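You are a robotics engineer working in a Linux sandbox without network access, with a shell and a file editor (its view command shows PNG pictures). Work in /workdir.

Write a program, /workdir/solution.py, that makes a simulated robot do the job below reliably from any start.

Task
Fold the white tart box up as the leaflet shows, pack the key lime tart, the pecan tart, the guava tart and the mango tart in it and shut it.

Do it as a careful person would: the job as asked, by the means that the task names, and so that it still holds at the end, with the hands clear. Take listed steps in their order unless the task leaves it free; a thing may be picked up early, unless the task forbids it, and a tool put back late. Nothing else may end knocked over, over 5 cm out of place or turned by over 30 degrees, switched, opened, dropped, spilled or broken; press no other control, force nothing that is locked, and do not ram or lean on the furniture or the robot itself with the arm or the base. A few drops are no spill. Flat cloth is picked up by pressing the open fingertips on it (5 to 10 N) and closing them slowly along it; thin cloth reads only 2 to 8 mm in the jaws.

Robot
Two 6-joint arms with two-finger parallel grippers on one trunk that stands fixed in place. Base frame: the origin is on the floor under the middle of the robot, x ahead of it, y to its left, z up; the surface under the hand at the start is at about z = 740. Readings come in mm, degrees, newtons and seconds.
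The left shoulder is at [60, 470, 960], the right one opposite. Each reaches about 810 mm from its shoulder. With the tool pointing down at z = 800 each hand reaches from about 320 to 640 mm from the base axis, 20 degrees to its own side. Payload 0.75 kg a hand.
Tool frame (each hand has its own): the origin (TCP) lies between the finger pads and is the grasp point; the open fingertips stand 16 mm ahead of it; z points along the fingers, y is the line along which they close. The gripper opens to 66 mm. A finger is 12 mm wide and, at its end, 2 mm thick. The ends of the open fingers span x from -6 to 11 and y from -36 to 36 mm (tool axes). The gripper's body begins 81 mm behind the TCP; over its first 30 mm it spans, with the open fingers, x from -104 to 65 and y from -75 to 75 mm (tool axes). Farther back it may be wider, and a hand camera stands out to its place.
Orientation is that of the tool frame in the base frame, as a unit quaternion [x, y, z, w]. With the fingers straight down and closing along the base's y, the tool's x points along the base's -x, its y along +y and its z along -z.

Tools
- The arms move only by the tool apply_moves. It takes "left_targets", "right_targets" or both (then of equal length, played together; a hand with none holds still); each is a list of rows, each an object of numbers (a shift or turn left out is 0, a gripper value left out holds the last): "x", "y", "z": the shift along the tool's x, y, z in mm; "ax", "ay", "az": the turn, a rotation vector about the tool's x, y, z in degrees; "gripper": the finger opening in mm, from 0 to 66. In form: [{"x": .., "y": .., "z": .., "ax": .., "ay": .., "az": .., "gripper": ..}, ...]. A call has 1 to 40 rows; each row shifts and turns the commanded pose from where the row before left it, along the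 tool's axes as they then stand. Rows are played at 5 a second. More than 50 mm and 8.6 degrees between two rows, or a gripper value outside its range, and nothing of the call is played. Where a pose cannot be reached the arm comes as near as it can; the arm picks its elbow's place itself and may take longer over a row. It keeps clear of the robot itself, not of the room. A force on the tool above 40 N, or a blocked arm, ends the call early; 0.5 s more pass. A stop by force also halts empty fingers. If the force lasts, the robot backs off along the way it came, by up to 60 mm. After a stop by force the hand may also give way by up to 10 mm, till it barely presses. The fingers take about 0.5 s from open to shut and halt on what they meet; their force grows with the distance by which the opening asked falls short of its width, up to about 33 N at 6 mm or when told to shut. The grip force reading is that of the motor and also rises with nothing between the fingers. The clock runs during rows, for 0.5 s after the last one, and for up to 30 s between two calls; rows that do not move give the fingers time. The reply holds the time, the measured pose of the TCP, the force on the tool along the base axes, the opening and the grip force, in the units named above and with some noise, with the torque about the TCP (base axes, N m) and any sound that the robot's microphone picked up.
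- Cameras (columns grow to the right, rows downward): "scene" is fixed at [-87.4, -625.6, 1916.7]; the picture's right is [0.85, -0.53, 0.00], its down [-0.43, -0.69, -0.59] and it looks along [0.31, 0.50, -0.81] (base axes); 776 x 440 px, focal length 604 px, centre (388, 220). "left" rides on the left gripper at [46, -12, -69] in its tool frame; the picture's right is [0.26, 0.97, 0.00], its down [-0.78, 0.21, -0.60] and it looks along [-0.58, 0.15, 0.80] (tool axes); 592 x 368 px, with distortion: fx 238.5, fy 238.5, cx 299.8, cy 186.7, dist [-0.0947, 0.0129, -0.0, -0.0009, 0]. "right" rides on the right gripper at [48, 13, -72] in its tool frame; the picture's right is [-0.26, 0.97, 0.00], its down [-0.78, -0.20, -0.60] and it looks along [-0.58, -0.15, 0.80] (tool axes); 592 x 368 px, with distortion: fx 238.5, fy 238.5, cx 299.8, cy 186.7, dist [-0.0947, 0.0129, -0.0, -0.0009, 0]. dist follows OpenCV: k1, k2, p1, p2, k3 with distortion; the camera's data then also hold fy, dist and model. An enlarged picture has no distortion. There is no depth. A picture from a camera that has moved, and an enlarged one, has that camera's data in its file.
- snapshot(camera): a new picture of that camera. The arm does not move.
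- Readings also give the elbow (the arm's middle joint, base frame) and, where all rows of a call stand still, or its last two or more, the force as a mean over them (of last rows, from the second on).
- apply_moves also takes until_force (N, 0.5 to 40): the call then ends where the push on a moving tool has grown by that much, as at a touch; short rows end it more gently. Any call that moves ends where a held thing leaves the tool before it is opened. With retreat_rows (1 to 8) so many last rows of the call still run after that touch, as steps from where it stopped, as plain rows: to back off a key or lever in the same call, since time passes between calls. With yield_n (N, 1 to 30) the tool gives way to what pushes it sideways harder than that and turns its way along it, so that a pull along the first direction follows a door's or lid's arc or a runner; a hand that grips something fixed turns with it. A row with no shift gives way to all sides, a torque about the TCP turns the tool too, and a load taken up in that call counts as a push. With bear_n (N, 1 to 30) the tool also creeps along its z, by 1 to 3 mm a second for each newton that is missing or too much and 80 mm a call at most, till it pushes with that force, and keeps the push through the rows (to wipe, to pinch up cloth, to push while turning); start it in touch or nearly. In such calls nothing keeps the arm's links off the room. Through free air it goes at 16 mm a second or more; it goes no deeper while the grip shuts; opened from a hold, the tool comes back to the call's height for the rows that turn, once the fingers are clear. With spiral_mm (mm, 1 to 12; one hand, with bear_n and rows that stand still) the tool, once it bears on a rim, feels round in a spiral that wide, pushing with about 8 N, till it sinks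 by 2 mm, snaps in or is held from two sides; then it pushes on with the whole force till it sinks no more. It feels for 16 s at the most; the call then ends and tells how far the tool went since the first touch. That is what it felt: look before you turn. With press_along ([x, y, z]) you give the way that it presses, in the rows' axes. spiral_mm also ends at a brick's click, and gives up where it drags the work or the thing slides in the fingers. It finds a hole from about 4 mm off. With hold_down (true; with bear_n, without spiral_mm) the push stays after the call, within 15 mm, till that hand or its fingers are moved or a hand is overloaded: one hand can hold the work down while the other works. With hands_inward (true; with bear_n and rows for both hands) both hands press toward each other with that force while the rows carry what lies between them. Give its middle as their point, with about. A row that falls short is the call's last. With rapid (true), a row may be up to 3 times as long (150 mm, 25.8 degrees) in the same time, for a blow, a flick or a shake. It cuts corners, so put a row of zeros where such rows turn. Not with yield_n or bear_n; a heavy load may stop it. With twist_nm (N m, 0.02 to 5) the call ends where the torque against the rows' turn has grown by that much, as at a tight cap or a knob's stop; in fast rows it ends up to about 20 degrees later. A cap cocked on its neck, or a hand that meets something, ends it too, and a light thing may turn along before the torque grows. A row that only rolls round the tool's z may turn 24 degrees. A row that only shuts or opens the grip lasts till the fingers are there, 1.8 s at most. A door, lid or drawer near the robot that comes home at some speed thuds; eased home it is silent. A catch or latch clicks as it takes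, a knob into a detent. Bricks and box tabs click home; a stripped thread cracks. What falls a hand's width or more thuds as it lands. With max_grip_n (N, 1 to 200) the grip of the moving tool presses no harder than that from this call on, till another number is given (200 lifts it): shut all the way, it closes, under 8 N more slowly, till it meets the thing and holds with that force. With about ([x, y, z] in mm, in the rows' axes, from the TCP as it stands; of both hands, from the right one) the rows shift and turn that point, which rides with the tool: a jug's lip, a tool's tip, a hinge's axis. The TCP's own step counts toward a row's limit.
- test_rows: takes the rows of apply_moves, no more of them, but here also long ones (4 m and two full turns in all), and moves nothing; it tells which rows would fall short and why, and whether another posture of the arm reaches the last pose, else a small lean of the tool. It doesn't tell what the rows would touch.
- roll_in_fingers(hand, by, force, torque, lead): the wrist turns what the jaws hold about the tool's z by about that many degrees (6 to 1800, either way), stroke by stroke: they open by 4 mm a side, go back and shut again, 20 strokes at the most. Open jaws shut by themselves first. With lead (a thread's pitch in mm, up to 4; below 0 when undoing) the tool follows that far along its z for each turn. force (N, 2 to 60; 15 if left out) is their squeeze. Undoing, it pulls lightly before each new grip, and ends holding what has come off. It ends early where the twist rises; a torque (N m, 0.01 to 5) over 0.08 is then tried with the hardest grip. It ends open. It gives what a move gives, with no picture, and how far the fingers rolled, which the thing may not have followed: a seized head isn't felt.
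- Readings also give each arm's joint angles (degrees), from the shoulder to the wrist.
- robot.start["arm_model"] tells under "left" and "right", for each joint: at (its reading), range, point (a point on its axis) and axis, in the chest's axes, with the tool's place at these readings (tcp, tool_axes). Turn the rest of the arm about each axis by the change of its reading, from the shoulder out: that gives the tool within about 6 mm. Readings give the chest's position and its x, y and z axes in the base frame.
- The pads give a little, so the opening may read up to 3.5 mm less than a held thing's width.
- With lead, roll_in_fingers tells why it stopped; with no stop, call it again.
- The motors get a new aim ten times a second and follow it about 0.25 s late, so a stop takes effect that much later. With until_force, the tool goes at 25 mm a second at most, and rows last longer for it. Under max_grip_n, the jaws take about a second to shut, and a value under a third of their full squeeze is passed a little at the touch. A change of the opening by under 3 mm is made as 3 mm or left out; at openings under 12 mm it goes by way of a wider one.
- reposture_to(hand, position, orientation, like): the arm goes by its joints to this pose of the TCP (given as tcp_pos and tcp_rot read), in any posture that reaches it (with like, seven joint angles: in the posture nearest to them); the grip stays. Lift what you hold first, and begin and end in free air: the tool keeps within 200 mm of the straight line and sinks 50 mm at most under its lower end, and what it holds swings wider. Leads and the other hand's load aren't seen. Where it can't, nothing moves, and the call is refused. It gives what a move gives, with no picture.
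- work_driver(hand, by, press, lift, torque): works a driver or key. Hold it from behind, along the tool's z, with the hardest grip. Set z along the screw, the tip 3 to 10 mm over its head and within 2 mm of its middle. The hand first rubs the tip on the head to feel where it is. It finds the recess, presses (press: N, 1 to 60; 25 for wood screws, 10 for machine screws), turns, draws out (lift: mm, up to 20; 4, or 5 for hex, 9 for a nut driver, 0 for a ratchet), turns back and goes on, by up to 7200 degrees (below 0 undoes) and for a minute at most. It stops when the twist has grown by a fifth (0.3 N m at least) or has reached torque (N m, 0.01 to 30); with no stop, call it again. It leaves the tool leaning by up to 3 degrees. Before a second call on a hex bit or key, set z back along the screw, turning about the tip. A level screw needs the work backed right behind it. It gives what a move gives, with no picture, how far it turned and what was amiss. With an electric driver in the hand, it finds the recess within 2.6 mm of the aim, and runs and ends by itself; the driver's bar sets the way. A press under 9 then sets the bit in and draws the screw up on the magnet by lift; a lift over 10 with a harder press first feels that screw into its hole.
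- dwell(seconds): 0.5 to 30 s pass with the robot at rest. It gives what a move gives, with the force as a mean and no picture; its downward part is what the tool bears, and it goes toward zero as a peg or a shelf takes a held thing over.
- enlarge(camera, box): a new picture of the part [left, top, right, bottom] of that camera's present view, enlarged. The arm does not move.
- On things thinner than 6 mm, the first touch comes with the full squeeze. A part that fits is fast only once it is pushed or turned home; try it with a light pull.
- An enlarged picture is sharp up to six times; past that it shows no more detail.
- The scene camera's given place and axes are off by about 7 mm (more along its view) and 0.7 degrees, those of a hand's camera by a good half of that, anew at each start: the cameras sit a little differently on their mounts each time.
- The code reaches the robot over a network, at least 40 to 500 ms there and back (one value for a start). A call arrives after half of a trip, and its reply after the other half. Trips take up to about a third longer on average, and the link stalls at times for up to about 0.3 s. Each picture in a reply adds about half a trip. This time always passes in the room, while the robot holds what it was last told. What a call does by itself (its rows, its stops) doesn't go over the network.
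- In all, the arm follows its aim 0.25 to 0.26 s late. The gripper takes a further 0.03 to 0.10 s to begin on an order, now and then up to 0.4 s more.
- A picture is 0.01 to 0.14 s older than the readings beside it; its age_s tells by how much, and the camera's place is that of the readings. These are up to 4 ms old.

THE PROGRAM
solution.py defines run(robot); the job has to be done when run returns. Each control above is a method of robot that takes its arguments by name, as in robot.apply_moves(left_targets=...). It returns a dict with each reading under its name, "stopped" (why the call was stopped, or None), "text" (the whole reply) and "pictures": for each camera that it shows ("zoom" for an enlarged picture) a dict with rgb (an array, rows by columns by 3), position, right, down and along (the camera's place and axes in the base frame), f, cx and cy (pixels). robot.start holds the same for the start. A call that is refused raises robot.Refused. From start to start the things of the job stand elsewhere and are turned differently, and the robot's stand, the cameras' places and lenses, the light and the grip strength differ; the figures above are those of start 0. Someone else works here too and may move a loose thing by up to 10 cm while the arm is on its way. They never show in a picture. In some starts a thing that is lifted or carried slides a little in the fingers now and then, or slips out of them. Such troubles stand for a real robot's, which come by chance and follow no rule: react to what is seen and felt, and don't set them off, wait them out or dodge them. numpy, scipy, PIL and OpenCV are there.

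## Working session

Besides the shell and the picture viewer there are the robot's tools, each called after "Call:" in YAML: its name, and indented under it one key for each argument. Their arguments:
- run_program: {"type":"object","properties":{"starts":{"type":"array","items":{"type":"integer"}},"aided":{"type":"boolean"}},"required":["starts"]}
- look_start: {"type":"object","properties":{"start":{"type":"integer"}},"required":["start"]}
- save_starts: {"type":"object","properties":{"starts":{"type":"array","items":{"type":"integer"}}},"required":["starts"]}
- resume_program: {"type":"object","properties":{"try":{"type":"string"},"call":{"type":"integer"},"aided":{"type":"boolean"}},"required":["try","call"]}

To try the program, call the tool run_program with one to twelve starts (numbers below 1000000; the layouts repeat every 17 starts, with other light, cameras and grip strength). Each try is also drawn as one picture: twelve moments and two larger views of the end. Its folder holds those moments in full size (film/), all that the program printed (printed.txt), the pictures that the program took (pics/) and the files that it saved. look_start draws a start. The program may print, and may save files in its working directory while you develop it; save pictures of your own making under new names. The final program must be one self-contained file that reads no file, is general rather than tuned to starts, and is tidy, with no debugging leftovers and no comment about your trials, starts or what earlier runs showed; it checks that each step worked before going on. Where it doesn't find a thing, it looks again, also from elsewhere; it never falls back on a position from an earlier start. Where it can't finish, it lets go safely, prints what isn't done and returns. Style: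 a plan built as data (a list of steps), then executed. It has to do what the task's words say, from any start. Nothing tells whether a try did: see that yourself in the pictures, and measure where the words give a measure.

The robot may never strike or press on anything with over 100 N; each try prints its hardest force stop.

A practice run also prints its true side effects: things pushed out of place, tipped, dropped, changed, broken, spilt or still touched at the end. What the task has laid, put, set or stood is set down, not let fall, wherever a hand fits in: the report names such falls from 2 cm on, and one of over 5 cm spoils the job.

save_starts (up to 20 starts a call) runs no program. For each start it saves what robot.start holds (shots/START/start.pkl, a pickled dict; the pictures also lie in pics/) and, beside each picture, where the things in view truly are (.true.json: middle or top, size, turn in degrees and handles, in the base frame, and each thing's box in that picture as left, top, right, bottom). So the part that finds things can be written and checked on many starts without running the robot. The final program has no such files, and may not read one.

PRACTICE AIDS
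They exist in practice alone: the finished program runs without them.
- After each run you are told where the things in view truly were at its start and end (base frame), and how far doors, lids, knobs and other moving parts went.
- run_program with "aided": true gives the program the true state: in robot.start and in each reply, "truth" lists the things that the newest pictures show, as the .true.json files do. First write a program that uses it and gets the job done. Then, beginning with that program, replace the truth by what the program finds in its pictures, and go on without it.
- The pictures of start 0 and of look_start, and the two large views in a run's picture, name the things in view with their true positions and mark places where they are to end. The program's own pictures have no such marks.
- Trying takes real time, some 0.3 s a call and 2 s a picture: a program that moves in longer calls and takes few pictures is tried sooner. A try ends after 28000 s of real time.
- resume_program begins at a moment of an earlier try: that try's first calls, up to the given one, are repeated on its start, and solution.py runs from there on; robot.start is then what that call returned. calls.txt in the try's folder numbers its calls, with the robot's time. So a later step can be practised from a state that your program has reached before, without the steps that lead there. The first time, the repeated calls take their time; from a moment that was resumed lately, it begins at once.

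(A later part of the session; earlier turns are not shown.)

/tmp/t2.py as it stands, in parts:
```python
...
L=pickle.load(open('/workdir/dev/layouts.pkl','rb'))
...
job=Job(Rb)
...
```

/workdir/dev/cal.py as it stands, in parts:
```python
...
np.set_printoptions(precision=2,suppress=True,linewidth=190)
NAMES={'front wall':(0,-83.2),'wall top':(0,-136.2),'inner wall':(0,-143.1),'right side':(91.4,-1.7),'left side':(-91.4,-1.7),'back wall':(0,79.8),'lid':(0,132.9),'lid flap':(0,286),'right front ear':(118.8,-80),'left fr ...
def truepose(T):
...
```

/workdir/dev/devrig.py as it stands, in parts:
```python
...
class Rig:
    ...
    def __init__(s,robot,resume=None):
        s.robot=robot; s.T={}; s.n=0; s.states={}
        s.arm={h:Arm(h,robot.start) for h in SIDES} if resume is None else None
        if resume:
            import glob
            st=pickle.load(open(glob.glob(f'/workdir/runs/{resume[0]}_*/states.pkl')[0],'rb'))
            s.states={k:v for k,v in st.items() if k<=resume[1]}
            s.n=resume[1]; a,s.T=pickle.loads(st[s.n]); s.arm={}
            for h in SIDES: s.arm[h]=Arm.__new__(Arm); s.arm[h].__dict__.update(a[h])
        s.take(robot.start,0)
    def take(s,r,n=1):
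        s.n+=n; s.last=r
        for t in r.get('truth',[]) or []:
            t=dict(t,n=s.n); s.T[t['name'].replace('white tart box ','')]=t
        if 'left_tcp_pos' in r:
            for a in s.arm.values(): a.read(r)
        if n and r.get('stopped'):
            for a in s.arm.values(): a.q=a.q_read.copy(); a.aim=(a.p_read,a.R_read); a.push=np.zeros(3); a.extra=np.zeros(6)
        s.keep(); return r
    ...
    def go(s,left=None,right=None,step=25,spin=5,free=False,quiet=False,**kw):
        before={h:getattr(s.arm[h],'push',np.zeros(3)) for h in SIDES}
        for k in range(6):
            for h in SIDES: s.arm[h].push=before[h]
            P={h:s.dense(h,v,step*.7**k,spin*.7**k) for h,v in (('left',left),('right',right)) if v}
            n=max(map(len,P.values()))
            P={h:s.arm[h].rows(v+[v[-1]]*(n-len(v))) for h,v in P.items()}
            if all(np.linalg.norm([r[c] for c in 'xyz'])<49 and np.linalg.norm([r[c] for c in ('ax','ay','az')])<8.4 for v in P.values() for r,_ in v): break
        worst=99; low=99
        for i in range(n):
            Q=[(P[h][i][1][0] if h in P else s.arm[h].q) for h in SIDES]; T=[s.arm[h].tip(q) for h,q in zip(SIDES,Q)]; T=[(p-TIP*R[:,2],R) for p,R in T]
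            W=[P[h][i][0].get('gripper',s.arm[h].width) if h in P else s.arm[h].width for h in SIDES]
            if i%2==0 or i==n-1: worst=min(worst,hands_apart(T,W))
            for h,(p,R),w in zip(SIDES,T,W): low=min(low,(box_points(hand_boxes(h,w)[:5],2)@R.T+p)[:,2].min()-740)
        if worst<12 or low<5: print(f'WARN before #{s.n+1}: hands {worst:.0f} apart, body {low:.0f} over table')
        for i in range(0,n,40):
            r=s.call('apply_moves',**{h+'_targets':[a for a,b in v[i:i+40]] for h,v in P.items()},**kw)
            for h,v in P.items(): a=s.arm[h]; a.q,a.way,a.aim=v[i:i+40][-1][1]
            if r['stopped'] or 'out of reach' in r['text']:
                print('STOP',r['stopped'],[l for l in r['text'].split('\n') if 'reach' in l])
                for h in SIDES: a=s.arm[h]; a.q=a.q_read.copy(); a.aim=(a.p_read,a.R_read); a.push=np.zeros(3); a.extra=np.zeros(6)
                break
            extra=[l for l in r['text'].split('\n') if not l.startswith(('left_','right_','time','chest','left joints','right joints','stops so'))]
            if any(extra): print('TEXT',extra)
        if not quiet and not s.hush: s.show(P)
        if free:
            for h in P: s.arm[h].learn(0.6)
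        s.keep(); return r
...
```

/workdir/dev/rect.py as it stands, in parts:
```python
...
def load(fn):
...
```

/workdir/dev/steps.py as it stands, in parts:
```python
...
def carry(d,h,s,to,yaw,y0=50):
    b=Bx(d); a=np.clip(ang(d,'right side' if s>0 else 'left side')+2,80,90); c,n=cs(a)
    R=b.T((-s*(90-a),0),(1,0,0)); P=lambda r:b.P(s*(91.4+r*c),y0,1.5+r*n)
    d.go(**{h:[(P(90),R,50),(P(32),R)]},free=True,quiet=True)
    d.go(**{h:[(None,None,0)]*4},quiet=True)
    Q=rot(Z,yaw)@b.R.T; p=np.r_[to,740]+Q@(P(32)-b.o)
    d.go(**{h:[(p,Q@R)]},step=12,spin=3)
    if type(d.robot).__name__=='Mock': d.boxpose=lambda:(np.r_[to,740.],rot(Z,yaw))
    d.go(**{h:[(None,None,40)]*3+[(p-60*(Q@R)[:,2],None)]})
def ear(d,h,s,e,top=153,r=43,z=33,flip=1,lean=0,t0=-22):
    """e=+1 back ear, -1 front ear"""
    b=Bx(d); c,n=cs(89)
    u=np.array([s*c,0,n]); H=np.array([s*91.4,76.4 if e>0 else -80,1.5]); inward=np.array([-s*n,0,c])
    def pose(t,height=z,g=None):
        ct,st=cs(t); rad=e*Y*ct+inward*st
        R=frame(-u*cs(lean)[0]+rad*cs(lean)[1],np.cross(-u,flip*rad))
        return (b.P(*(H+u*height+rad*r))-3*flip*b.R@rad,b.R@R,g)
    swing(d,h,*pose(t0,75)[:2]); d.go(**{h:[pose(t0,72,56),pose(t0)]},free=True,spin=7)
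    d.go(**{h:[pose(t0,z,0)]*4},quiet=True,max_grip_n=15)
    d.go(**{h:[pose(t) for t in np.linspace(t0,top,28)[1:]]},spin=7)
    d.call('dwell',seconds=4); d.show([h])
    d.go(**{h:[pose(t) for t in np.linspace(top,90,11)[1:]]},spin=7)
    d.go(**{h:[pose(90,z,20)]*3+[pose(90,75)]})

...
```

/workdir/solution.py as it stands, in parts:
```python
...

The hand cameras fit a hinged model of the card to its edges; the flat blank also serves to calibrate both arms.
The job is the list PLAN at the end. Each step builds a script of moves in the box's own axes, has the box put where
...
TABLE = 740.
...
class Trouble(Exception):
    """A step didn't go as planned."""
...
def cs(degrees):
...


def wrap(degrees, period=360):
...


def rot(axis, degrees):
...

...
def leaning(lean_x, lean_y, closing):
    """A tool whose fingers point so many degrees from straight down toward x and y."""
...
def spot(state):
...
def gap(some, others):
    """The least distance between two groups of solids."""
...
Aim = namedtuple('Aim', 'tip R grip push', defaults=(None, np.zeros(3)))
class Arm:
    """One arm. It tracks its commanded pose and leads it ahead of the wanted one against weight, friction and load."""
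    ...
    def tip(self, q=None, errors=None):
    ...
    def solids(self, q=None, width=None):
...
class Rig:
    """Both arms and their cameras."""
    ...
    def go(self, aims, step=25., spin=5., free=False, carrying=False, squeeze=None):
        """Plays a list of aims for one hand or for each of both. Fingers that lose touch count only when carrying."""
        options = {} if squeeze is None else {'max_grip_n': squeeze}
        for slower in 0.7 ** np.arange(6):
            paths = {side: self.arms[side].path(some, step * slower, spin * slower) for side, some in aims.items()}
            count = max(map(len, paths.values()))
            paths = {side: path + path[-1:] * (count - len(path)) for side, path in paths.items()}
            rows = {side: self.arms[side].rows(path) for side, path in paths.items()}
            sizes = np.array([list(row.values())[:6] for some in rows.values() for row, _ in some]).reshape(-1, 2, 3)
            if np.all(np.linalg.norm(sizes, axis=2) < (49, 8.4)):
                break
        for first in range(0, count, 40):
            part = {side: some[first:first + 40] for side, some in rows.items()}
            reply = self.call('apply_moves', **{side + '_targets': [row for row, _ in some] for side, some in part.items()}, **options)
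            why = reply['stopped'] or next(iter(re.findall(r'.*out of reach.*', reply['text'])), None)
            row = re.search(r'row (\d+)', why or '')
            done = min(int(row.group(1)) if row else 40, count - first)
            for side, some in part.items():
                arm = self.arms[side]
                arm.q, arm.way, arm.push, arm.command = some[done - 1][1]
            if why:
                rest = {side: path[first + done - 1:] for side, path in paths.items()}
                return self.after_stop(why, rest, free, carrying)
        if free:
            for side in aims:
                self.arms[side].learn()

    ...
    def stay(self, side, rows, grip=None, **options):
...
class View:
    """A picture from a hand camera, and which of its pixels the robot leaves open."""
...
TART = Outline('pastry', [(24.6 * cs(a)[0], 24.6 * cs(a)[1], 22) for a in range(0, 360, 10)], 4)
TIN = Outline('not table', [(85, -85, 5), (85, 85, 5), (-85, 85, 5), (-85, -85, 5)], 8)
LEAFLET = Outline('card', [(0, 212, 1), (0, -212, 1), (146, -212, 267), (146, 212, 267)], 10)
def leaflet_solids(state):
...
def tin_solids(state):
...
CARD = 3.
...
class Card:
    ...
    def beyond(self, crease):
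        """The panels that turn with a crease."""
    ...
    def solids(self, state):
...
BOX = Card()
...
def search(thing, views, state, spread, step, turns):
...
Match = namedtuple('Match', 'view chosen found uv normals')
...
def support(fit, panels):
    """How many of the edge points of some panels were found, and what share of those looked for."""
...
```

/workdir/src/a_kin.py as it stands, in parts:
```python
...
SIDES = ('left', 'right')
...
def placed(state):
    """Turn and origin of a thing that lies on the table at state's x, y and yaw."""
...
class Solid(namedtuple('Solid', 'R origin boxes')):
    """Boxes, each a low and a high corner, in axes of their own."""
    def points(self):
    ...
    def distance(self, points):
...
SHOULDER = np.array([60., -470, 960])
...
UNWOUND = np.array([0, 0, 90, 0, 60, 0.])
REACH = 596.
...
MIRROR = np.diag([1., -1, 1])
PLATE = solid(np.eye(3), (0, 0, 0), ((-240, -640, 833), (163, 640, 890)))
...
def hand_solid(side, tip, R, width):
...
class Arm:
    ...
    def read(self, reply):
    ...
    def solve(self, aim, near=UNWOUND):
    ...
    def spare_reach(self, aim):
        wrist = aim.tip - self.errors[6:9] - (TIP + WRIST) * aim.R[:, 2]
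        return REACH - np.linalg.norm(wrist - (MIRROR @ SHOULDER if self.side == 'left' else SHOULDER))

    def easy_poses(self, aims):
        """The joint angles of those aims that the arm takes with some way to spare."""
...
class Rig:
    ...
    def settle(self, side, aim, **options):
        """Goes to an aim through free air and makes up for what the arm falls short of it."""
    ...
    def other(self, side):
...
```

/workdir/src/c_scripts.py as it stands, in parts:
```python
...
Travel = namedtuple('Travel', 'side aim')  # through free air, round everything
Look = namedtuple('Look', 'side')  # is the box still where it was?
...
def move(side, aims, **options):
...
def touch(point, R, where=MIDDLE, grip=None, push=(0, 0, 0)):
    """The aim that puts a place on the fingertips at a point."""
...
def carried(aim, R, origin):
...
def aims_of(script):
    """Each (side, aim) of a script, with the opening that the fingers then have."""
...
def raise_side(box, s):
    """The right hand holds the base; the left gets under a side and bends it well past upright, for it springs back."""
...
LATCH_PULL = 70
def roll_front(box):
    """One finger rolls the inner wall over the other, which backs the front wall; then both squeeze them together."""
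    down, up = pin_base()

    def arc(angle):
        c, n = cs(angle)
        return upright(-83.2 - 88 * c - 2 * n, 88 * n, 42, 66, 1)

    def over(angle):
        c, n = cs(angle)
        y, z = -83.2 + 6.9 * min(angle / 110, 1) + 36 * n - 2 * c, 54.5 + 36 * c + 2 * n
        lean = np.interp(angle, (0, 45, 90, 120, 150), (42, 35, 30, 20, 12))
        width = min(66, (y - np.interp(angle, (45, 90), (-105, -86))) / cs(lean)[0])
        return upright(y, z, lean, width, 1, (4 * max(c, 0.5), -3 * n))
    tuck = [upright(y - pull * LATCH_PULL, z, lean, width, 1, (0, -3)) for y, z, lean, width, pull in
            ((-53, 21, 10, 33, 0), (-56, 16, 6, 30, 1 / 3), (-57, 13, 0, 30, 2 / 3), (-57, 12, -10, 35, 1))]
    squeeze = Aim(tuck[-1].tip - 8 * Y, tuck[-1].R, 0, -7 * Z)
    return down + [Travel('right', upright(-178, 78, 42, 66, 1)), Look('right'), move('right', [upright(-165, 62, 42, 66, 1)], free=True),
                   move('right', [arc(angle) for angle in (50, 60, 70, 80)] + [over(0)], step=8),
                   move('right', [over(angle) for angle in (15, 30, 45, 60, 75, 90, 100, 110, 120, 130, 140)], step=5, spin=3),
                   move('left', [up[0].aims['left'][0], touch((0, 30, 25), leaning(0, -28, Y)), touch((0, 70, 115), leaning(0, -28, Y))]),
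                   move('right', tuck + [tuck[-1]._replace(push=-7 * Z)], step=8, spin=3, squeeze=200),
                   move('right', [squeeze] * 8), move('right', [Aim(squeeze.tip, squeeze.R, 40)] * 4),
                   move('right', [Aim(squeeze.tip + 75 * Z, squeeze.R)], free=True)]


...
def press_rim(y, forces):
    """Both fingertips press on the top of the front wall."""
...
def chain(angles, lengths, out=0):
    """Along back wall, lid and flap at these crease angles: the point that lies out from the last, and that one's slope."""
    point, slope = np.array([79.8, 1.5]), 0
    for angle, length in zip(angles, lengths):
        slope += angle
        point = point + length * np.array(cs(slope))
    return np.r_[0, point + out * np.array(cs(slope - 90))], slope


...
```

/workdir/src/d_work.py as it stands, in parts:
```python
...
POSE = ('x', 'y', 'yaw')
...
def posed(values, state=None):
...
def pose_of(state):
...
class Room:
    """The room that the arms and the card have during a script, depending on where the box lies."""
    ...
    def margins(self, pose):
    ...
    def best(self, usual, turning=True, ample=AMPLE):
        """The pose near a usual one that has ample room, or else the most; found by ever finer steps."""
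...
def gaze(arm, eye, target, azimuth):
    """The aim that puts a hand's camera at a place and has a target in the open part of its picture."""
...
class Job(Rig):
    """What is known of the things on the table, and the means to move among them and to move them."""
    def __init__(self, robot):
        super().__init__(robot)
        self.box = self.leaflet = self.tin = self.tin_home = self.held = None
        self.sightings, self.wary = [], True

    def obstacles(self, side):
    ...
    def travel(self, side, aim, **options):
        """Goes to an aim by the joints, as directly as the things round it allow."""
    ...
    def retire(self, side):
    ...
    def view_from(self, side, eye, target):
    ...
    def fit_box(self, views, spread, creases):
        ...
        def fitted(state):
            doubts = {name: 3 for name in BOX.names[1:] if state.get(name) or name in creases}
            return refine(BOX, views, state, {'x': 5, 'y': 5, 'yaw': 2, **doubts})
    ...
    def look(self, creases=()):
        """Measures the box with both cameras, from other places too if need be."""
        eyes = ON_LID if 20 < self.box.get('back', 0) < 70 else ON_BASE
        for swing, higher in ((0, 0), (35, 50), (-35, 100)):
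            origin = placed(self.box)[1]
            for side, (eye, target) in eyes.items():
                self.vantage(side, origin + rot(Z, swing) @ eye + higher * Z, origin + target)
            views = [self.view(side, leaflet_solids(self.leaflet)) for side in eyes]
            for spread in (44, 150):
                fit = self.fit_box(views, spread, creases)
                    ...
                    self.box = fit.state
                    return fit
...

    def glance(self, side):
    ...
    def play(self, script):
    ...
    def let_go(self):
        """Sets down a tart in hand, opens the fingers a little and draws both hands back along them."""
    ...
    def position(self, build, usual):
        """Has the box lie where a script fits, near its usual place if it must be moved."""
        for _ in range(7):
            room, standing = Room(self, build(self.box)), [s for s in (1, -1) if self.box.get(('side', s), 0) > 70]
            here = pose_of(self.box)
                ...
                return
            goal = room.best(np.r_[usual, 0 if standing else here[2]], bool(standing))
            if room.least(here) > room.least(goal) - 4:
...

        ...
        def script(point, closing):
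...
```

```bash
cd /workdir; python3 - <<'E'
p='src/a_kin.py'; s=open(p).read()
s=s.replace('''        return REACH - np.linalg.norm(wrist - (MIRROR @ SHOULDER if self.side == 'left' else SHOULDER))
''','''        far = np.linalg.norm(wrist - (MIRROR @ SHOULDER if self.side == 'left' else SHOULDER))
        return min(REACH - far, far - 150)
''')
open(p,'w').write(s)
E
python3 /tmp/t2.py | grep -v -E "^(3|13) (ear1|click|back|tw|cr1|flap|shut|front|roll)|^([0-9]|1[0123456]) \[|^11 (near|ear|fr|ro|cl|ba|tw)"; sed -n 250,289p dev/steps.py | cut -c1-220; sed -n '/^def run/,$p' runs/057*/solution.py
```

```text
reachL reachR turn edge plate trunk leafH leafC tinH tinC tartH tartC
11 cr1 20 -> [343.  46.   0.] [22 22 22 48 99 99 53 38 99 81] 0.5
11 cr-1 -14 -> [355.   42.   -7.3] [22 22 22 60 21 99 67 31 99 66] 0.5
11 flap 22 -> [345.  50.   0.] [22 22 22 50 99 99 74 37 99 85] 0.0
11 shut 22 -> [345.  50.   0.] [22 22 22 50 99 99 94 37 47 85] 0.0
3 near 0 -> [396. 104.  -8.] [22 22 21 99 20 99 65 20 99 99] 1.7
3 ear-11 -1 -> [368.  135.   -3.3] [22 22 22 73 22 99 99 43 69 99] 1.4
3 ear-1-1 -1 -> [382.  139.   -5.3] [22 22 22 87 20 99 21 34 67 99] 1.9
3 cr-1 -14 -> [355.   42.   -7.3] [22 22 22 60 21 99 99 84 99 99] 0.5
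13 near 15 -> [400.  92.  -4.] [22 22 21 99 23 99 99 99 99 21] 1.3
13 ear-11 -1 -> [368.  135.   -3.3] [22 22 22 73 22 99 99 99 53 73] 1.4
13 ear-1-1 -1 -> [366. 149.   4.] [22 22 22 71 21 99 99 99 21 88] 1.7
13 cr-1 -14 -> [355.   42.   -7.3] [22 22 22 60 21 99 99 99 99 87] 0.5
[222.7 324.3 933. ] [ 0.2 -0.8 -0.6] [ 82.   95.2 138.7  44.9 102.3]
[222.7 268.7 847.5] [ 0.2 -0.8 -0.6] [-0.4 12.6 59.8 -8.2 21. ]
[254.5 216.4 881.5] [ 0.2 -0.8 -0.6] [ 40.9  53.9 106.1  26.4  62.6]
[262.5 219.8 879.2] [ 0.2 -0.8 -0.6] [ 42.9  54.  109.6  33.9  64.9]
[262.5 219.8 879.2] [ 0.2 -0.8 -0.6] [ 42.9  54.  109.6  33.9  64.9]
[266.1 217.4 880.8] [ 0.2 -0.7 -0.6] [ 50.3  64.  116.2  28.2  69.6]
[271.5 216.8 881.2] [ 0.3 -0.7 -0.7] [ 59.6  74.2 123.8  27.6  76.1]
[275.9 217.3 880.9] [ 0.3 -0.6 -0.7] [ 66.4  81.7 130.9  32.2  78.7]
[283.7 216.7 881.3] [ 0.3 -0.6 -0.7] [ 69.6  84.8 136.4  41.9  79.7]
[259.3 204.1 889.5] [ 0.3 -0.7 -0.7] [ 60.8  75.9 124.8  26.4  73.9]
[259.3 259.6 975. ] [ 0.3 -0.7 -0.7] [126.3 138.4 190.2 103.  149.5]
        b=Bx(d); t=d.T['lid']; q=b.R.T@(np.array(t['pivot'])-b.o); s.a=np.degrees(np.arctan2(q[2]-1.5,q[1]-79.8)); s.b=t['now']; s.box=b
        if type(d.robot).__name__=='Mock': s.a,s.b=45,4
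        s.set(s.a,s.b); print('lid',s.a,s.b)
    def set(s,a,be):
        b=s.box; c,n=cs(a); s.O=b.P(0,79.8+53.1*c,1.5+53.1*n); c,n=cs(a+be); s.u=b.V(0,c,n); s.n=b.V(0,-n,c); s.x=b.V(1,0,0)
def wing_twist(d,s,top=110):
    L=Lid(d); e=s*L.x
    def pose(t,y=247,g=None):
        c,n=cs(t); r=e*c+L.n*n
        return at(L.O+86.8*e+(y-132.9)*L.u+30*r,frame(-L.u,np.cross(-L.u,r)),(3,0,0),g)
    swing(d,'left',*pose(0,310)[:2]); d.go(left=[pose(0,300,60),pose(0)],free=True)
    d.go(left=[pose(0,247,0)]*4,max_grip_n=200)
    d.go(left=[pose(t) for t in np.linspace(0,top,18)[1:]],spin=7)
    d.call('dwell',seconds=2); d.show(['left'])
    d.go(left=[pose(t) for t in np.linspace(top,65,8)[1:]]+[pose(65,247,24)]*3+[pose(65,300,24),pose(65,345,24)],spin=7)
def wing_squeeze(d,s,top=158,t0=50):
    L=Lid(d); e=s*L.x
    def pose(t,y=246,r=27,h=6.):
        half=(180-t)/2; c,n=cs(t+half); mid=e*c+L.n*n; c,n=cs(half)
        w=2*((r*c+h)*n/c+1.5/c)
        return at(L.O+86.8*e+(y-132.9)*L.u+r*c*mid,frame(-L.u,np.cross(-L.u,s*mid)),(3,0,0),min(w,66))
    swing(d,'left',*pose(t0,350)[:2]); d.go(left=[pose(t0,345),pose(t0)],free=True)
    d.go(left=[pose(t) for t in np.arange(t0+10,top-5,10)]+[pose(top)]*3,spin=7)
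    d.call('dwell',seconds=4); d.show(['left'])
    d.go(left=[pose(t) for t in (140,120,100,80,70)]+[pose(70,345)],spin=7)
def wing_squeeze(d,s,top=158,t0=60):
    L=Lid(d); e=s*L.x
    def pose(t,y=246,back=0,r=27,h=6.):
        half=(180-t)/2; c,n=cs(t+half); mid=e*c+L.n*n; c,n=cs(half)
        m=min(r*c,(33-1.5/c)*c/n-h); w=2*((m+h)*n/c+1.5/c)
        return at(L.O+86.8*e+(y-132.9)*L.u+(m-back)*mid,frame(-L.u,np.cross(-L.u,s*mid)),(3,0,0),min(w,66))
    swing(d,'left',*pose(t0,350,10)[:2]); d.go(left=[pose(t0,345,10),pose(t0,246,10)],free=True)
    d.go(left=[pose(t) for t in np.arange(t0,top-5,10)]+[pose(top)]*3,spin=7,step=6)
    d.call('dwell',seconds=4); d.show(['left'])
    d.go(left=[pose(t) for t in (140,120,100,80,70)]+[pose(70,246,5),pose(70,345,5)],spin=7)
def backwall(d,tilt=30):
    b=Bx(d); d.mute=('ear','side','front','inner','top'); p,R=d.arm['right'].tip(d.arm['right'].q); piv=b.P(0,-84.7,0)
    def T(a,f=3): Q=rot(b.V(1,0,0),a); return (piv+Q@(p-piv),Q@R,None,(0,0,-f))
    def arc(a,r,lean,t=0,f=0):
        c,n=cs(a); Q=rot(b.V(1,0,0),t); return at(piv+Q@(b.P(0,79.8+r*c+4*n,1.5+r*n-4*c)-piv),b.T((0,-lean),(0,1,0)),(3,0,0),0,b.V(0,-f*n,f*c))
def run(robot):
    d=rig(robot,13,('056',194)); b=Bx(d); d.mute=('ear','side','front','inner','top')
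    shut1(d)
    shut2(d)
```

```bash
cd /workdir; cat > /tmp/t4.py <<'E'
__name__='x'; exec(open('/tmp/t2.py').read())
job.leaflet=L[11]['leaflet']; job.tin=dict(L[11]['tin'],y=-205,yaw=0)
job.box={('side',1):89,('ear',1,1):-35,('ear',1,-1):-35,'x':0,'y':0,'yaw':0}; sc=raise_side(job.box,-1); room=Room(job,sc)
print('reachL reachR turn edge plate trunk leafH leafC tinH tartH..')
for y in (140,180,220,260):
  for yaw in (-4,-9,-14):
    x=max(range(340,440,2),key=lambda x:room.margins(np.array([x,y,yaw]))[[4,7]].min())
    print(x,y,yaw,np.minimum(room.margins(np.array([x,y,yaw])),99).round().astype(int))
R,o=placed(dict(x=390,y=200,yaw=-10)); q={s:UNWOUND for s in SIDES}
for side,aim in aims_of(sc):
    a=carried(aim,R,o); q[side]=job.arms[side].solve(a,q[side]); h=hand_solid(side,a.tip,a.R,a.grip); print(side[0],q[side].round(),round(job.arms[side].spare_reach(a)),np.array([PLATE.distance(Solid(h.R,h.origin,h.boxes[i:i+1]).points()) for i in range(5)]).round())
E
python3 /tmp/t4.py | head -38
```

```text
reachL reachR turn edge plate trunk leafH leafC tinH tartH..
372 140 -4 [22 22 12 77 -5 91 42 -7 99 59]
378 140 -9 [22 22 14 83  3 86 41  1 99 53]
368 140 -14 [22 22 19 73 -4 67 55 -3 99 49]
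374 180 -4 [ 22  -3 -13  79  -3  93  48  -5  99  99]
378 180 -9 [22  2 -7 83  3 86 49  1 99 93]
372 180 -14 [22 11  0 77  0 71 59  0 99 89]
378 220 -4 [ 22 -39  10  83   1  97  52  -1  99  99]
382 220 -9 [ 22 -34  15  87   7  90  53   5  99  99]
376 220 -14 [ 22 -26  19  81   4  75  63   6  99  99]
382 260 -4 [ 22 -76  12  87   5  99  56   4  99  99]
386 260 -9 [ 22 -71  18  91  11  95  57   9  99  99]
382 260 -14 [ 22 -64  22  87  10  86  65   9  99  99]Traceback (most recent call last):
  File "/tmp/t4.py", line 11, in <module>
    a=carried(aim,R,o); q[side]=job.arms[side].solve(a,q[side]); h=hand_solid(side,a.tip,a.R,a.grip); print(side[0],q[side].round(),round(job.arms[side].spare_reach(a)),np.array([PLATE.distance(Solid(h.R,h.origin,h.boxes[i:i+1]).points()) for i in range(5)]).round())
                                ~~~~~~~~~~~~~~~~~~~~^^^^^^^^^^^
  File "<string>", line 244, in solve
  File "<string>", line 174, in inverse
x.Unreachable: the right hand cannot reach that far
```

```bash
cd /workdir; cat > src/e_plan.py <<'E'


# ---------------------------------------------------------------- finding things and calibrating

MIDDLE_OF_TABLE = {'x': 400., 'y': 200., 'yaw': 0.}


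def first_sight(job, thing, around, spread, turns, target):
    """Looks for a thing in the scene picture, then through the hand cameras."""
    for camera, eye in (('scene', None), ('left', (330, 250, 1160)), ('right', (330, -100, 1140)), ('left', (330, 60, 1140))):
        view = job.view(camera) if eye is None else job.view_from(camera, eye, target)
        state = search(thing, [view], around, spread, 12, turns)
        fit = refine(thing, [view], state, {'x': 10, 'y': 10, 'yaw': 4}, (3, 0.5) if eye is None else (8, 3), (12, 8, 5, 3, 2))
        if fit.share > 0.55 and fit.count > 50:
            return fit.state
    raise Trouble('not to be seen')


def find_leaflet(job):
    job.leaflet = first_sight(job, LEAFLET, {**MIDDLE_OF_TABLE, 'x': 620.}, (180, 360), range(-45, 46, 3), (650, 200, 860))


def find_blank(job):
    job.box = first_sight(job, BOX, MIDDLE_OF_TABLE, (190, 330), range(0, 360, 4), (400, 200, TABLE))


def varied_poses(job, side, count):
    """Poses that show a camera the blank, as unlike each other and the earlier ones as they can be."""
    arm, things, (R, origin) = job.arms[side], job.obstacles(side), placed(job.box)
    aims = [gaze(arm, target + far * np.r_[np.multiply(cs(bearing), cs(tilt)[1]), cs(tilt)[0]], target, azimuth)
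            for target in origin + np.outer((-40, 70, 170), R[:, 1]) for far, tilt in ((190, 12), (200, 35), (260, 25), (250, 50), (380, 50))
            for bearing in range(0, 360, 45) for azimuth in range(0, 360, 45)]
    poses = np.array([q for q in arm.easy_poses(aims) if abs(q[3]) < 100 and abs(q[5]) < 150])
    near = np.array([np.linalg.norm(arm.camera(q)[0] - origin - 70 * R[:, 1]) for q in poses])
    taken = [m.view.q for _, matches in job.sightings for m in matches if m.view.side == side]
    chosen = []
    while len(chosen) < count and len(poses):
        unlike = [np.linalg.norm((poses - q) * (2, 2, 2, 1, 1, 0.5), axis=1) for q in taken + chosen]
        k = np.argmax(np.min(unlike, 0) / near ** 1.5 if unlike else -np.linalg.norm(poses - UNWOUND, axis=1))
        if gap(arm.solids(poses[k], 66), things) > (40 if taken else 55):
            chosen.append(poses[k])
        poses, near = np.delete(poses, k, 0), np.delete(near, k)
    return sorted(chosen, key=lambda q: q[5])


def calibrate_arms(job, count):
    """Each camera sees the flat blank from several poses; the arms' errors are then what makes all views agree."""
    before, (state, matches) = {side: arm.errors for side, arm in job.arms.items()}, (dict(job.box), [])
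    for side, arm in job.arms.items():
        job.retire(job.other(side).side)
        for q in varied_poses(job, side, count):
            job.travel(side, Aim(*arm.tip(q), 66))
            view = job.view(side, leaflet_solids(job.leaflet))
            rough = search(BOX, [view], state, (140, 140), 10, range(-20, 21, 4))
            fit = refine(BOX, [view], rough, {'x': 10, 'y': 10, 'yaw': 4}, (8, 3), (14, 9, 5, 3, 2))
            if fit.share > 0.6 and fit.count > 50:
                matches += fit.matches
                miss = calibrate(job.arms, job.sightings + [(state, matches)])
                job.box = dict(state)
    if any(sum(m.view.side == side for m in matches) < count / 2 for side in SIDES) or miss > 1.2:
        for side, errors in before.items():
            job.arms[side].errors = errors
        find_blank(job)
        raise Trouble('the views of the blank disagree')
    job.sightings.append((state, matches))


def measure_leaflet(job):
    R, origin = placed(job.leaflet)
    views = [job.view_from('left', (300, origin[1] + y, 1000), origin + R @ (40, y, 80)) for y in (-90, 90)]
    fit = refine(LEAFLET, views, search(LEAFLET, views, job.leaflet, (60, 60), 5, range(-8, 9, 2)), {'x': 8, 'y': 8, 'yaw': 3})
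    if fit.share < 0.4:
        find_leaflet(job)
        raise Trouble('the leaflet is not where it seemed to be')
    job.leaflet = fit.state


def over_tin(job):
    """Views of the tin from above: where it was last seen, then all over the right of the table."""
    job.retire('left')
    places = [(job.tin['x'], job.tin['y'], 230, 130)] if job.tin else []
    for x, y, high, spread in places + [(420, -200, 340, 260), (420, -40, 300, 240), (420, -380, 300, 240)]:
        yield job.view_from('right', (x - 30, y - 50, TABLE + high), (x, y, TABLE)), {'x': x, 'y': y}, (spread, spread)


def find_tin(job):
    for view, around, spread in itertools.chain(over_tin(job), over_tin(job)):
        yaw = job.tin['yaw'] if job.tin else 0
        state = search(TIN, [view], {**around, 'yaw': yaw}, spread, 6, range(-45, 45, 3))
        fit = refine(TIN, [view], state, {'x': 6, 'y': 6, 'yaw': 3})
        if fit.share > 0.6 and fit.count > 35:
            job.tin = {**fit.state, 'yaw': yaw + wrap(fit.state['yaw'] - yaw, 90)}
            job.tin_home = job.tin_home or job.tin
            return
    raise Trouble('the tin is not to be seen')


# ---------------------------------------------------------------- the tin and the tarts

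TIN_LINE = -105.  # the front of the blank and the hand that lifts it need the table up to here


def slide_tin(job, goal):
    """The right hand pinches the tin's rim, between two tarts, and slides it to a goal."""
    arm = job.arms['right']
    for _ in range(3):
        R, origin = placed(job.tin)
        out = min((X, Y, -X, -Y), key=lambda v: (R @ v + placed(goal)[0] @ v)[1])
        closing = max((out, -out), key=lambda v: (R @ v)[1])

        def at(state, height, push=0):
            return carried(touch(84 * out + height * Z, leaning(0, 0, closing), grip=26, push=-push * Z), *placed(state))
        job.travel('right', at(job.tin, 75))
        fit = refine(TIN, [job.view('right')], job.tin, {'x': 6, 'y': 6, 'yaw': 3})
        if fit.share > 0.5 and np.linalg.norm(spot(fit.state) - spot(job.tin)) < 6:
            job.settle('right', at(fit.state, 28))
            job.go({'right': [at(fit.state, 4), at(fit.state, 4, 1.5)]}, step=6)
            job.stay('right', 6, 0, squeeze=25)
            way = [posed(pose) for pose in np.linspace(pose_of(fit.state), pose_of(goal), 8)]
            job.go({'right': [at(state, 4)._replace(grip=0) for state in way]}, step=10, spin=3, carrying=True)
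            job.tin = dict(goal)
            job.stay('right', 3, 22)
            job.go({'right': [at(goal, 70)]}, free=True)
        find_tin(job)
        if np.linalg.norm(spot(job.tin) - spot(goal)) < 14 and abs(job.tin['yaw'] - goal['yaw']) < 10:
            return
    raise Trouble('the tin did not follow')


def clear_tin(job):
    find_tin(job)
    if tin_solids(job.tin)[0].points()[:, 1].max() > TIN_LINE + 10:
        slide_tin(job, {'x': job.tin['x'], 'y': TIN_LINE - 95, 'yaw': job.tin['yaw'] - wrap(job.tin['yaw'], 90)})


def return_tin(job):
    """Slides the tin back to where it stood, if it was moved, after pushing the box out of its way."""
    find_tin(job)
    home = job.tin_home
    if np.linalg.norm(spot(job.tin) - spot(home)) < 20 and abs(job.tin['yaw'] - home['yaw']) < 15:
        return
    for _ in range(3):
        R = placed(job.box)[0]
        far = next(far for far in range(0, 400, 10) if gap(BOX.solids(posed(spot(job.box) + far * R[:2, 1], job.box)), tin_solids(home)) > 12)
        if not far:
            return slide_tin(job, home)
        job.play(push_box(far + 5))
        job.box = posed(spot(job.box) + (far + 5) * R[:2, 1], job.box)
        job.look()
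    raise Trouble('the box is in the way')


def find_tart(job, name):
    for view, around, spread in over_tin(job):
        for tart in find_tarts(view, around, spread):
            if tart['flavour'] == name:
                return tart
    raise Trouble(f'the {name} tart is not to be seen')


def tart_grip(point, height, grip=None):
    """In the box's axes: the hold on a tart whose foot is at a height over a point."""
    return touch(np.add(point, (0, 0, height + 17)), leaning(0, 14, -X), (2, 0, -10), grip)


def lay_tart(place):
    """The way of a tart over the front wall and down to its place."""
    point = np.r_[place, CARD]
    before = np.array([place[0], -125, CARD])
    return [tart_grip(before, 30), tart_grip(before, 66), tart_grip(point, 66), tart_grip(point, 28), tart_grip(point, 0)]


def packing(box):
    return [move('right', [aim._replace(grip=58) for _, place in TARTS for aim in lay_tart(place)])]


def pack(job, name, place):
    job.position(packing, PACKING)
    tart, (R, origin) = find_tart(job, name), placed(job.box)

    def at(height, grip=None):
        return carried(tart_grip((0, 0, 4), height, grip), R, placed(tart)[1])
    for _ in range(3):
        job.travel('right', at(70, 66))
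        near = [t for t in find_tarts(job.view('right'), tart, (24, 24)) if t['flavour'] == name]
        if near:
            tart = near[0]
            break
        tart = find_tart(job, name)
    job.settle('right', at(26))
    job.settle('right', at(0), step=10)
    job.stay('right', 6, 0, squeeze=3.5)
    if not 36 < job.arms['right'].width < 52:
        raise Trouble(f'no hold on the {name} tart')
    way = [carried(aim, R, origin) for aim in lay_tart(place)]
    job.held = [at(35), at(0)]
    job.go({'right': [at(35), *way[:2]]}, step=20, free=True, carrying=True)
    job.held = [way[1], way[0], *job.held]
    if job.wary:
        job.glance('right')
    job.go({'right': way[2:3]}, step=20, free=True, carrying=True)
    job.held = way[3:]
    job.settle('right', way[3], carrying=True)
    job.go({'right': way[4:]}, step=8)
    job.held = None
    job.stay('right', 4, 58)
    job.go({'right': [Aim(way[4].tip - 85 * way[4].R[:, 2], way[4].R)]}, step=15)


def packed(job, name, place):
    R, origin = placed(job.box)
    goal = origin + R @ np.r_[place, 0]
    for eye in ((0, -45, 230), (-place[0], -70, 260)):
        view = job.view_from('right', origin + R @ eye, goal)
        if any(tart['flavour'] == name for tart in find_tarts(view, posed(goal[:2]), (12, 12))):
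            return True
    return False


# ---------------------------------------------------------------- the plan

Step = namedtuple('Step', 'name act check', defaults=(None,))

# Places of the box (x, y, yaw) where both arms work with ease.
FAR_SIDE, NEAR_SIDE, EARS, FRONT, PACKING = (342, 127, 0), (402, 95, -3), (372, 138, -3), (345, 125, -2), (354, 40, -6)
TARTS = [('key lime', (-34, 30)), ('pecan', (34, 30)), ('guava', (-34, -30)), ('mango', (34, -30))]


def next_side(box):
    """The side to raise: the one away from the robot, if it still lies flat."""
    far = 1 if abs(wrap(box['yaw'])) < 90 else -1
    return far if box.get(('side', far), 0) < 78 else -far


def fold(name, build, usual, wanted, also=None):
    """A step that plays a script. wanted: for some creases, the least, the likely and the greatest angle afterwards."""
    def act(job):
        job.position(build, usual)
        job.play(build(job.box))
        job.box.update({crease: likely for crease, (_, likely, _) in wanted.items()})
        job.box.update(also(job.box) if also else {})

    def check(job):
        job.look(wanted)
        return all(least <= job.box[crease] <= most for crease, (least, _, most) in wanted.items())
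    return Step(name, act, check)


def turn_round(job):
    if abs(wrap(job.box['yaw'])) > 90:
        job.carry(np.array(FAR_SIDE, float), [s for s in (1, -1) if job.box['side', s] > 70])


def right_way_round(job):
    if abs(wrap(job.box['yaw'])) > 90 or job.troubled:
        job.look()
    return abs(wrap(job.box['yaw'])) < 90


def side_step(s, usual):
    ears = {('ear', s, end): (-70, -35, 30) for end in (1, -1)}
    return fold('raise a side', lambda box: raise_side(box, s), usual, {('side', s): (78, 90, 104), **ears})


def latch_pull(box):
    return posed(spot(box) - LATCH_PULL * placed(box)[0][:2, 1])


SURVEY = [Step('find the leaflet', find_leaflet),
          Step('find the blank', find_blank),
          Step('calibrate the arms', lambda job: calibrate_arms(job, 5)),
          Step('measure the leaflet', measure_leaflet),
          Step('move the tin out of the way', clear_tin)]


def plan(far):
    """far: the side of the blank that lies away from the robot. If that is its left, the blank has to be turned round."""
    square = (80, 90, 100)
    return [
        Step('put the blank within reach', lambda job: job.position(lambda box: raise_side(box, far), FAR_SIDE)),
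        Step('calibrate the arms there', lambda job: calibrate_arms(job, 5)),
        side_step(far, FAR_SIDE),
        Step('turn the lid to the left', turn_round, right_way_round),
        side_step(-far, NEAR_SIDE if far > 0 else FAR_SIDE),
        *[fold('fold an ear in', functools.partial(fold_ear, s=s, end=end), EARS, {('ear', s, end): (78, 88, 108)})
          for s in (-1, 1) for end in (1, -1)],
        fold('raise the front wall', raise_front, FRONT, {'front': (35, 50, 80)}),
        fold('roll the inner wall over', roll_front, FRONT, {'front': (75, 90, 100), 'rim': (60, 90, 120), 'inner': (60, 90, 120)}, latch_pull),
        fold('click the tabs in', click_tabs, PACKING, {'front': square}),
        fold('press the front wall home', lambda box: press_rim(-78, (8, 14, 18)), PACKING, {'front': square}),
        fold('raise the back wall', raise_back, PACKING, {'back': (30, 41, 70), 'lid': (-5, 8, 30)}),
        *[fold('fold a wing in', functools.partial(twist_wing, s=s), PACKING, {('wing', s): (42, 54, 110)}) for s in (1, -1)],
        *[fold('crease a wing', functools.partial(crease_wing, s=s), PACKING, {('wing', s): (86, 94, 125)}) for s in (1, -1)],
        fold('fold the flap in', bend_flap, PACKING, {'flap': (42, 54, 80)}),
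        *[Step(f'pack the {name} tart', functools.partial(pack, name=name, place=place), functools.partial(packed, name=name, place=place))
          for name, place in TARTS],
        fold('shut the lid', shut_lid, PACKING, {'back': square, 'lid': square}, lambda box: {'flap': 90}),
        Step('put the tin back', return_tin),
        Step('take the hands away', lambda job: [job.retire(side) for side in SIDES])]


def attempt(job, step):
    """Does a step once and says whether it worked."""
    job.troubled = None
    try:
        step.act(job)
    except Trouble as trouble:
        print(f'{step.name}: {trouble}')
        job.troubled = trouble
        job.let_go()
        if isinstance(trouble, Moved):
            before = spot(job.box)
            job.look()
            job.wary = np.linalg.norm(spot(job.box) - before) > 6
            return False
    return step.check(job) if step.check else not job.troubled


def execute(job, steps):
    for k, step in enumerate(steps):
        job.wary = True
        for _ in range(4):
            try:
                if attempt(job, step):
                    break
            except Trouble as trouble:
                print(f'{step.name}: {trouble}')
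        else:
            print('Not done:', '; '.join(step.name for step in steps[k:]))
            return False
    return True


def run(robot):
    job = Job(robot)
    if execute(job, SURVEY) and execute(job, plan(1 if abs(wrap(job.box['yaw'])) < 90 else -1)):
        print('The box is folded, packed and shut.')
E
python3 - <<'E'
p='/workdir/src/e_plan.py'; s=open(p).read()
a=s.index('def next_side'); b=s.index('def fold(name')
s=s[:a]+s[b:]
s=s.replace('''    job.box = first_sight(job, BOX, MIDDLE_OF_TABLE, (190, 330), range(0, 360, 4), (400, 200, TABLE))''','''    flat = dict.fromkeys(BOX.names[1:], 0.)
    job.box = first_sight(job, BOX, {**MIDDLE_OF_TABLE, **flat}, (190, 330), range(0, 360, 4), (400, 200, TABLE))''')
open(p,'w').write(s)
p='/workdir/src/d_work.py'; s=open(p).read()
s=s.replace("goal = room.best(np.r_[usual, 0 if standing else here[2]], bool(standing))","goal = room.best(np.r_[usual[:2], usual[2] if standing else here[2]], bool(standing))")
s=s.replace("self.box = self.leaflet = self.tin = self.tin_home = self.held = None","self.box = self.leaflet = self.tin = self.tin_home = self.held = self.troubled = None")
s=s.replace("self.box.get(('side', s), 0)","self.box['side', s]").replace("self.box.get('back', 0)","self.box['back']").replace("state.get(name) or","state[name] or")
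open(p,'w').write(s)
p='/workdir/src/c_scripts.py'; s=open(p).read()
s=s.rstrip('\n')+'''


def push_box(far):
    """Both fingertips push the shut box along, low on its front wall."""
    def at(y, z):
        return touch((0, y, z), leaning(0, 30, -X), grip=66)
    return [Travel('right', at(-108, 75)), Look('right'), move('right', [at(-102, 20)], free=True),
            move('right', [at(far - 88, 20), at(far - 105, 22)], step=8), move('right', [at(far - 125, 80)], free=True)]
'''
open(p,'w').write(s)
E
cat > dev/wrap.py <<'E'


# ================================================================ development wrapper (not part of the solution)
import os, pickle, glob, time, json, traceback
np.set_printoptions(precision=1, suppress=True, linewidth=190)
CFG = dict(stop=None, resume=None, help=False, patch=None)
class D: T = {}; n = 0; t = 0; states = {}; log = None; views = []; step = ''; job = None; k = 0
def short(k): return k if isinstance(k, str) else k[0] + ''.join('+' if v > 0 else '-' for v in k[1:])
def fmt(st): return ' '.join(f'{short(k)}={v:.1f}' for k, v in st.items() if isinstance(v, (int, float, np.floating)) and v)
TRUE = {'front': 'front wall', 'rim': 'wall top', 'inner': 'inner wall', 'back': 'back wall', 'lid': 'lid', 'flap': 'lid flap'}
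for s_, n_ in ((1, 'right'), (-1, 'left')):
    TRUE.update({('side', s_): n_ + ' side', ('ear', s_, 1): n_ + ' back ear', ('ear', s_, -1): n_ + ' front ear', ('wing', s_): n_ + ' lid wing'})
def log(*a):
    print(f'#{D.n} t={D.t:.0f}', *a, file=D.log, flush=True)
def take(r):
    D.t = r.get('time') or D.t
    for t in r.get('truth') or []: D.T[t['name'].replace('white tart box ', '')] = dict(t, n=D.n)
def true_box(age=3):
    T = {k: t for k, t in D.T.items() if t['n'] >= D.n - age}
    st = {k: T[n]['now'] for k, n in TRUE.items() if n in T and 'now' in T[n]}
    t = T.get('inside') or T.get('white tart box')
    if t: p = t.get('top') or t['centre']; st.update(x=p[0], y=p[1], yaw=t['yaw'])
    N = {k: v for k, v in {'front wall': (0, -83.2), 'right side': (91.4, -1.7), 'left side': (-91.4, -1.7), 'back wall': (0, 79.8)}.items() if k in T}
    if len(N) >= 2:
        A = np.array(list(N.values())); P = np.array([T[k]['pivot'][:2] for k in N]); a, b = A - A.mean(0), P - P.mean(0)
        yaw = np.degrees(np.arctan2((a[:, 0] * b[:, 1] - a[:, 1] * b[:, 0]).sum(), (a * b).sum())); o = P.mean(0) - rot(Z, yaw)[:2, :2] @ A.mean(0)
        st.update(x=o[0], y=o[1], yaw=yaw)
    return st
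def errs(st):
    t = true_box()
    return 'err ' + ' '.join(f'{short(k)}={wrap(st[k] - v):+.1f}' for k, v in t.items() if k in POSE or abs(st[k] - v) > 2.5) if t else ''
_call = Rig.call
def call(self, name, **kw):
    try: r = _call(self, name, **kw)
    except Trouble as e: log('REFUSED', name, e); raise
    D.n += 1; take(r)
    if name == 'apply_moves':
        extra = [l for l in r['text'].split('\n') if l and not l.startswith(('left_', 'right_', 'time', 'chest', 'left joints', 'right joints', 'stops so'))]
        if extra: log('TEXT', extra)
    return r
Rig.call = call
_go = Rig.go
def go(self, aims, *a, **kw):
    _go(self, aims, *a, **kw)
    if not D.job.box: return
    R, o = placed(D.job.box); out = ''
    for h in aims:
        arm = self.arms[h]; p = arm.tip(arm.q_read)[0]; out += f' {h[0].upper()} {(p - o) @ R} e={(p - arm.tip()[0]) @ R} w={arm.width}'
    t = true_box(0)
    log('   go' + out, '|', ' '.join(f'{short(k)}={v:.0f}' for k, v in t.items() if k in POSE or abs(v - D.job.box[k]) > 4))
Rig.go = go
_view = Rig.view
def view(self, camera, *a):
    v = _view(self, camera, *a); j = D.job
    pickle.dump(dict(rgb=v.rgb.astype(np.uint8), v={k: x for k, x in v.__dict__.items() if k not in ('rgb', 'maps')}, box=j.box, tin=j.tin, leaflet=j.leaflet, true=true_box(0), step=D.step,
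                     T={k: t for k, t in D.T.items() if t['n'] == D.n}), open(f'view{D.n:04d}.pkl', 'wb'))
    return v
Rig.view = view
_fit_box = Job.fit_box
def fit_box(self, views, spread, creases):
    t = time.process_time(); f = _fit_box(self, views, spread, creases)
    log(f'  fit({spread}) {f.share:.2f}/{f.count}', fmt({k: f.state[k] for k in (*POSE, *creases)}), [f'{n}/{s:.2f}' for n, s in (support(f, BOX.beyond(c)) for c in creases)], errs(f.state), f'{time.process_time() - t:.1f}s')
    return f
Job.fit_box = fit_box
_look = Job.look
def look(self, *a):
    try: f = _look(self, *a)
    except Trouble:
        if not CFG['help']: raise
        f = None
    t = true_box()
    if CFG['help'] and t:
        bad = {k: v for k, v in t.items() if abs(wrap(self.box[k] - v)) > (5 if k in POSE else 7) or f is None}
        if bad: log('HELP', fmt(bad)); self.box = {**self.box, **bad}
    return f
Job.look = look
_refine = refine
def refine(thing, views, state, doubts, *a):
    f = _refine(thing, views, state, doubts, *a)
    if thing is not TART and (thing is not BOX or len(views) == 1):
        name = 'box' if thing is BOX else 'tin' if thing is TIN else 'leaflet'; t = D.T.get('small baking tin')
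        log(f'  refine {name} {views[0].side} {f.share:.2f}/{f.count}', pose_of(f.state), 'moved', pose_of(f.state) - pose_of(state), errs(f.state) if thing is BOX else (t['centre'][:2], t['yaw']) if thing is TIN and t else '')
    return f
_find_tarts = find_tarts
def find_tarts(*a):
    ts = _find_tarts(*a); T = {k: t for k, t in D.T.items() if k.endswith(' tart')}
    def near(t):
        if not T: return ''
        k = min(T, key=lambda k: np.linalg.norm(spot(t) - T[k]['centre'][:2])); return f"{'' if k == str(t['flavour']) + ' tart' else 'IS ' + k}{spot(t) - T[k]['centre'][:2]}"
    log('  tarts', [f"{t['flavour']} {t['seen']:.2f} {near(t)}" for t in ts]); return ts
_calibrate = calibrate
def calibrate(arms, sightings):
    m = _calibrate(arms, sightings); log(f'  calibrate miss {m:.2f}', errs(sightings[-1][0])); return m
_carry, _drag = Job.carry, Job.drag
def carry(self, goal, st): log('CARRY', pose_of(self.box), '->', goal); _carry(self, goal, st)
def drag(self, goal): log('DRAG', pose_of(self.box), '->', goal); _drag(self, goal)
Job.carry, Job.drag = carry, drag
def keep():
    j = D.job
    sight = [(st, [(dict(m.view.__dict__, maps={}, rgb=None, open=None), *m[1:]) for m in ms]) for st, ms in j.sightings]
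    D.states[D.n] = pickle.dumps((D.k, D.step, {h: a.__dict__ for h, a in j.arms.items()}, {k: v for k, v in j.__dict__.items() if k not in ('robot', 'arms', 'sightings', 'troubled')}, sight, D.T, getattr(D, 'far', 0)))
    pickle.dump(D.states, open('states.pkl', 'wb'))
_attempt = attempt
def attempt(job, step):
    log(f'STEP {D.k} {step.name}'); D.step = step.name; keep()
    try: ok = _attempt(job, step)
    except Trouble as e: log('RAISED', e); raise
    log('  ->', 'ok' if ok else 'FAILED', job.troubled or '')
    if 'calibrate' in step.name: [log('  errors', h, a.errors) for h, a in job.arms.items()]
    return ok
def restore(job, name, n):
    st = pickle.load(open(glob.glob(f'/workdir/runs/{name}*/states.pkl')[0], 'rb')); D.states = {k: v for k, v in st.items() if k <= n}
    D.k, _, arms, fields, sight, D.T, D.far = pickle.loads(st[n]); D.n = n; job.__dict__.update(fields)
    for h in SIDES: job.arms[h] = Arm.__new__(Arm); job.arms[h].__dict__.update(arms[h])
    def mk(d): v = View.__new__(View); v.__dict__.update(d); return v
    job.sightings = [(s, [Match(mk(m[0]), *m[1:]) for m in ms]) for s, ms in sight]
def run(robot):
    D.log = open('log.txt', 'w')
    if CFG['resume']:
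        job = Job.__new__(Job); job.robot, job.arms, job.troubled = robot, {}, None; restore(job, *CFG['resume'])
    else: job = Job(robot)
    D.job = job; take(robot.start); t0 = time.time()
    try:
        if CFG['patch']: return CFG['patch'](job)
        while True:
            if D.k == len(SURVEY): D.far = 1 if abs(wrap(job.box['yaw'])) < 90 else -1
            steps = SURVEY + plan(getattr(D, 'far', 1))
            if D.k >= min(len(steps), CFG['stop'] or 99) or not execute(job, steps[D.k:D.k + 1]): break
            D.k += 1
    except Exception:
        traceback.print_exc(file=D.log); print(traceback.format_exc()[-400:])
    finally:
        keep(); log('END', D.k); print(f'ended at step {D.k}, call {D.n}, {D.t:.0f}s, real {time.time() - t0:.0f}s, cpu {time.process_time():.0f}s')
E
cat > dev/mk.sh <<'E'
#!/bin/bash
# usage: mk.sh "python lines appended"   (no argument: the clean solution)
cd /workdir
if [ $# -eq 0 ]; then cat src/*.py > solution.py; else (cat src/*.py dev/wrap.py; echo "$1") > solution.py; fi
python3 -m py_compile solution.py && python3 -c "import runpy; runpy.run_path('solution.py')" && echo built
E
dev/mk.sh "CFG.update(stop=7,help=True)"; python3 -m pyflakes src/*.py 2>/dev/null | head -0; cat src/*.py > /tmp/all.py; python3 -m pyflakes /tmp/all.py
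```

```text
built
python3.13: No module named pyflakes
```

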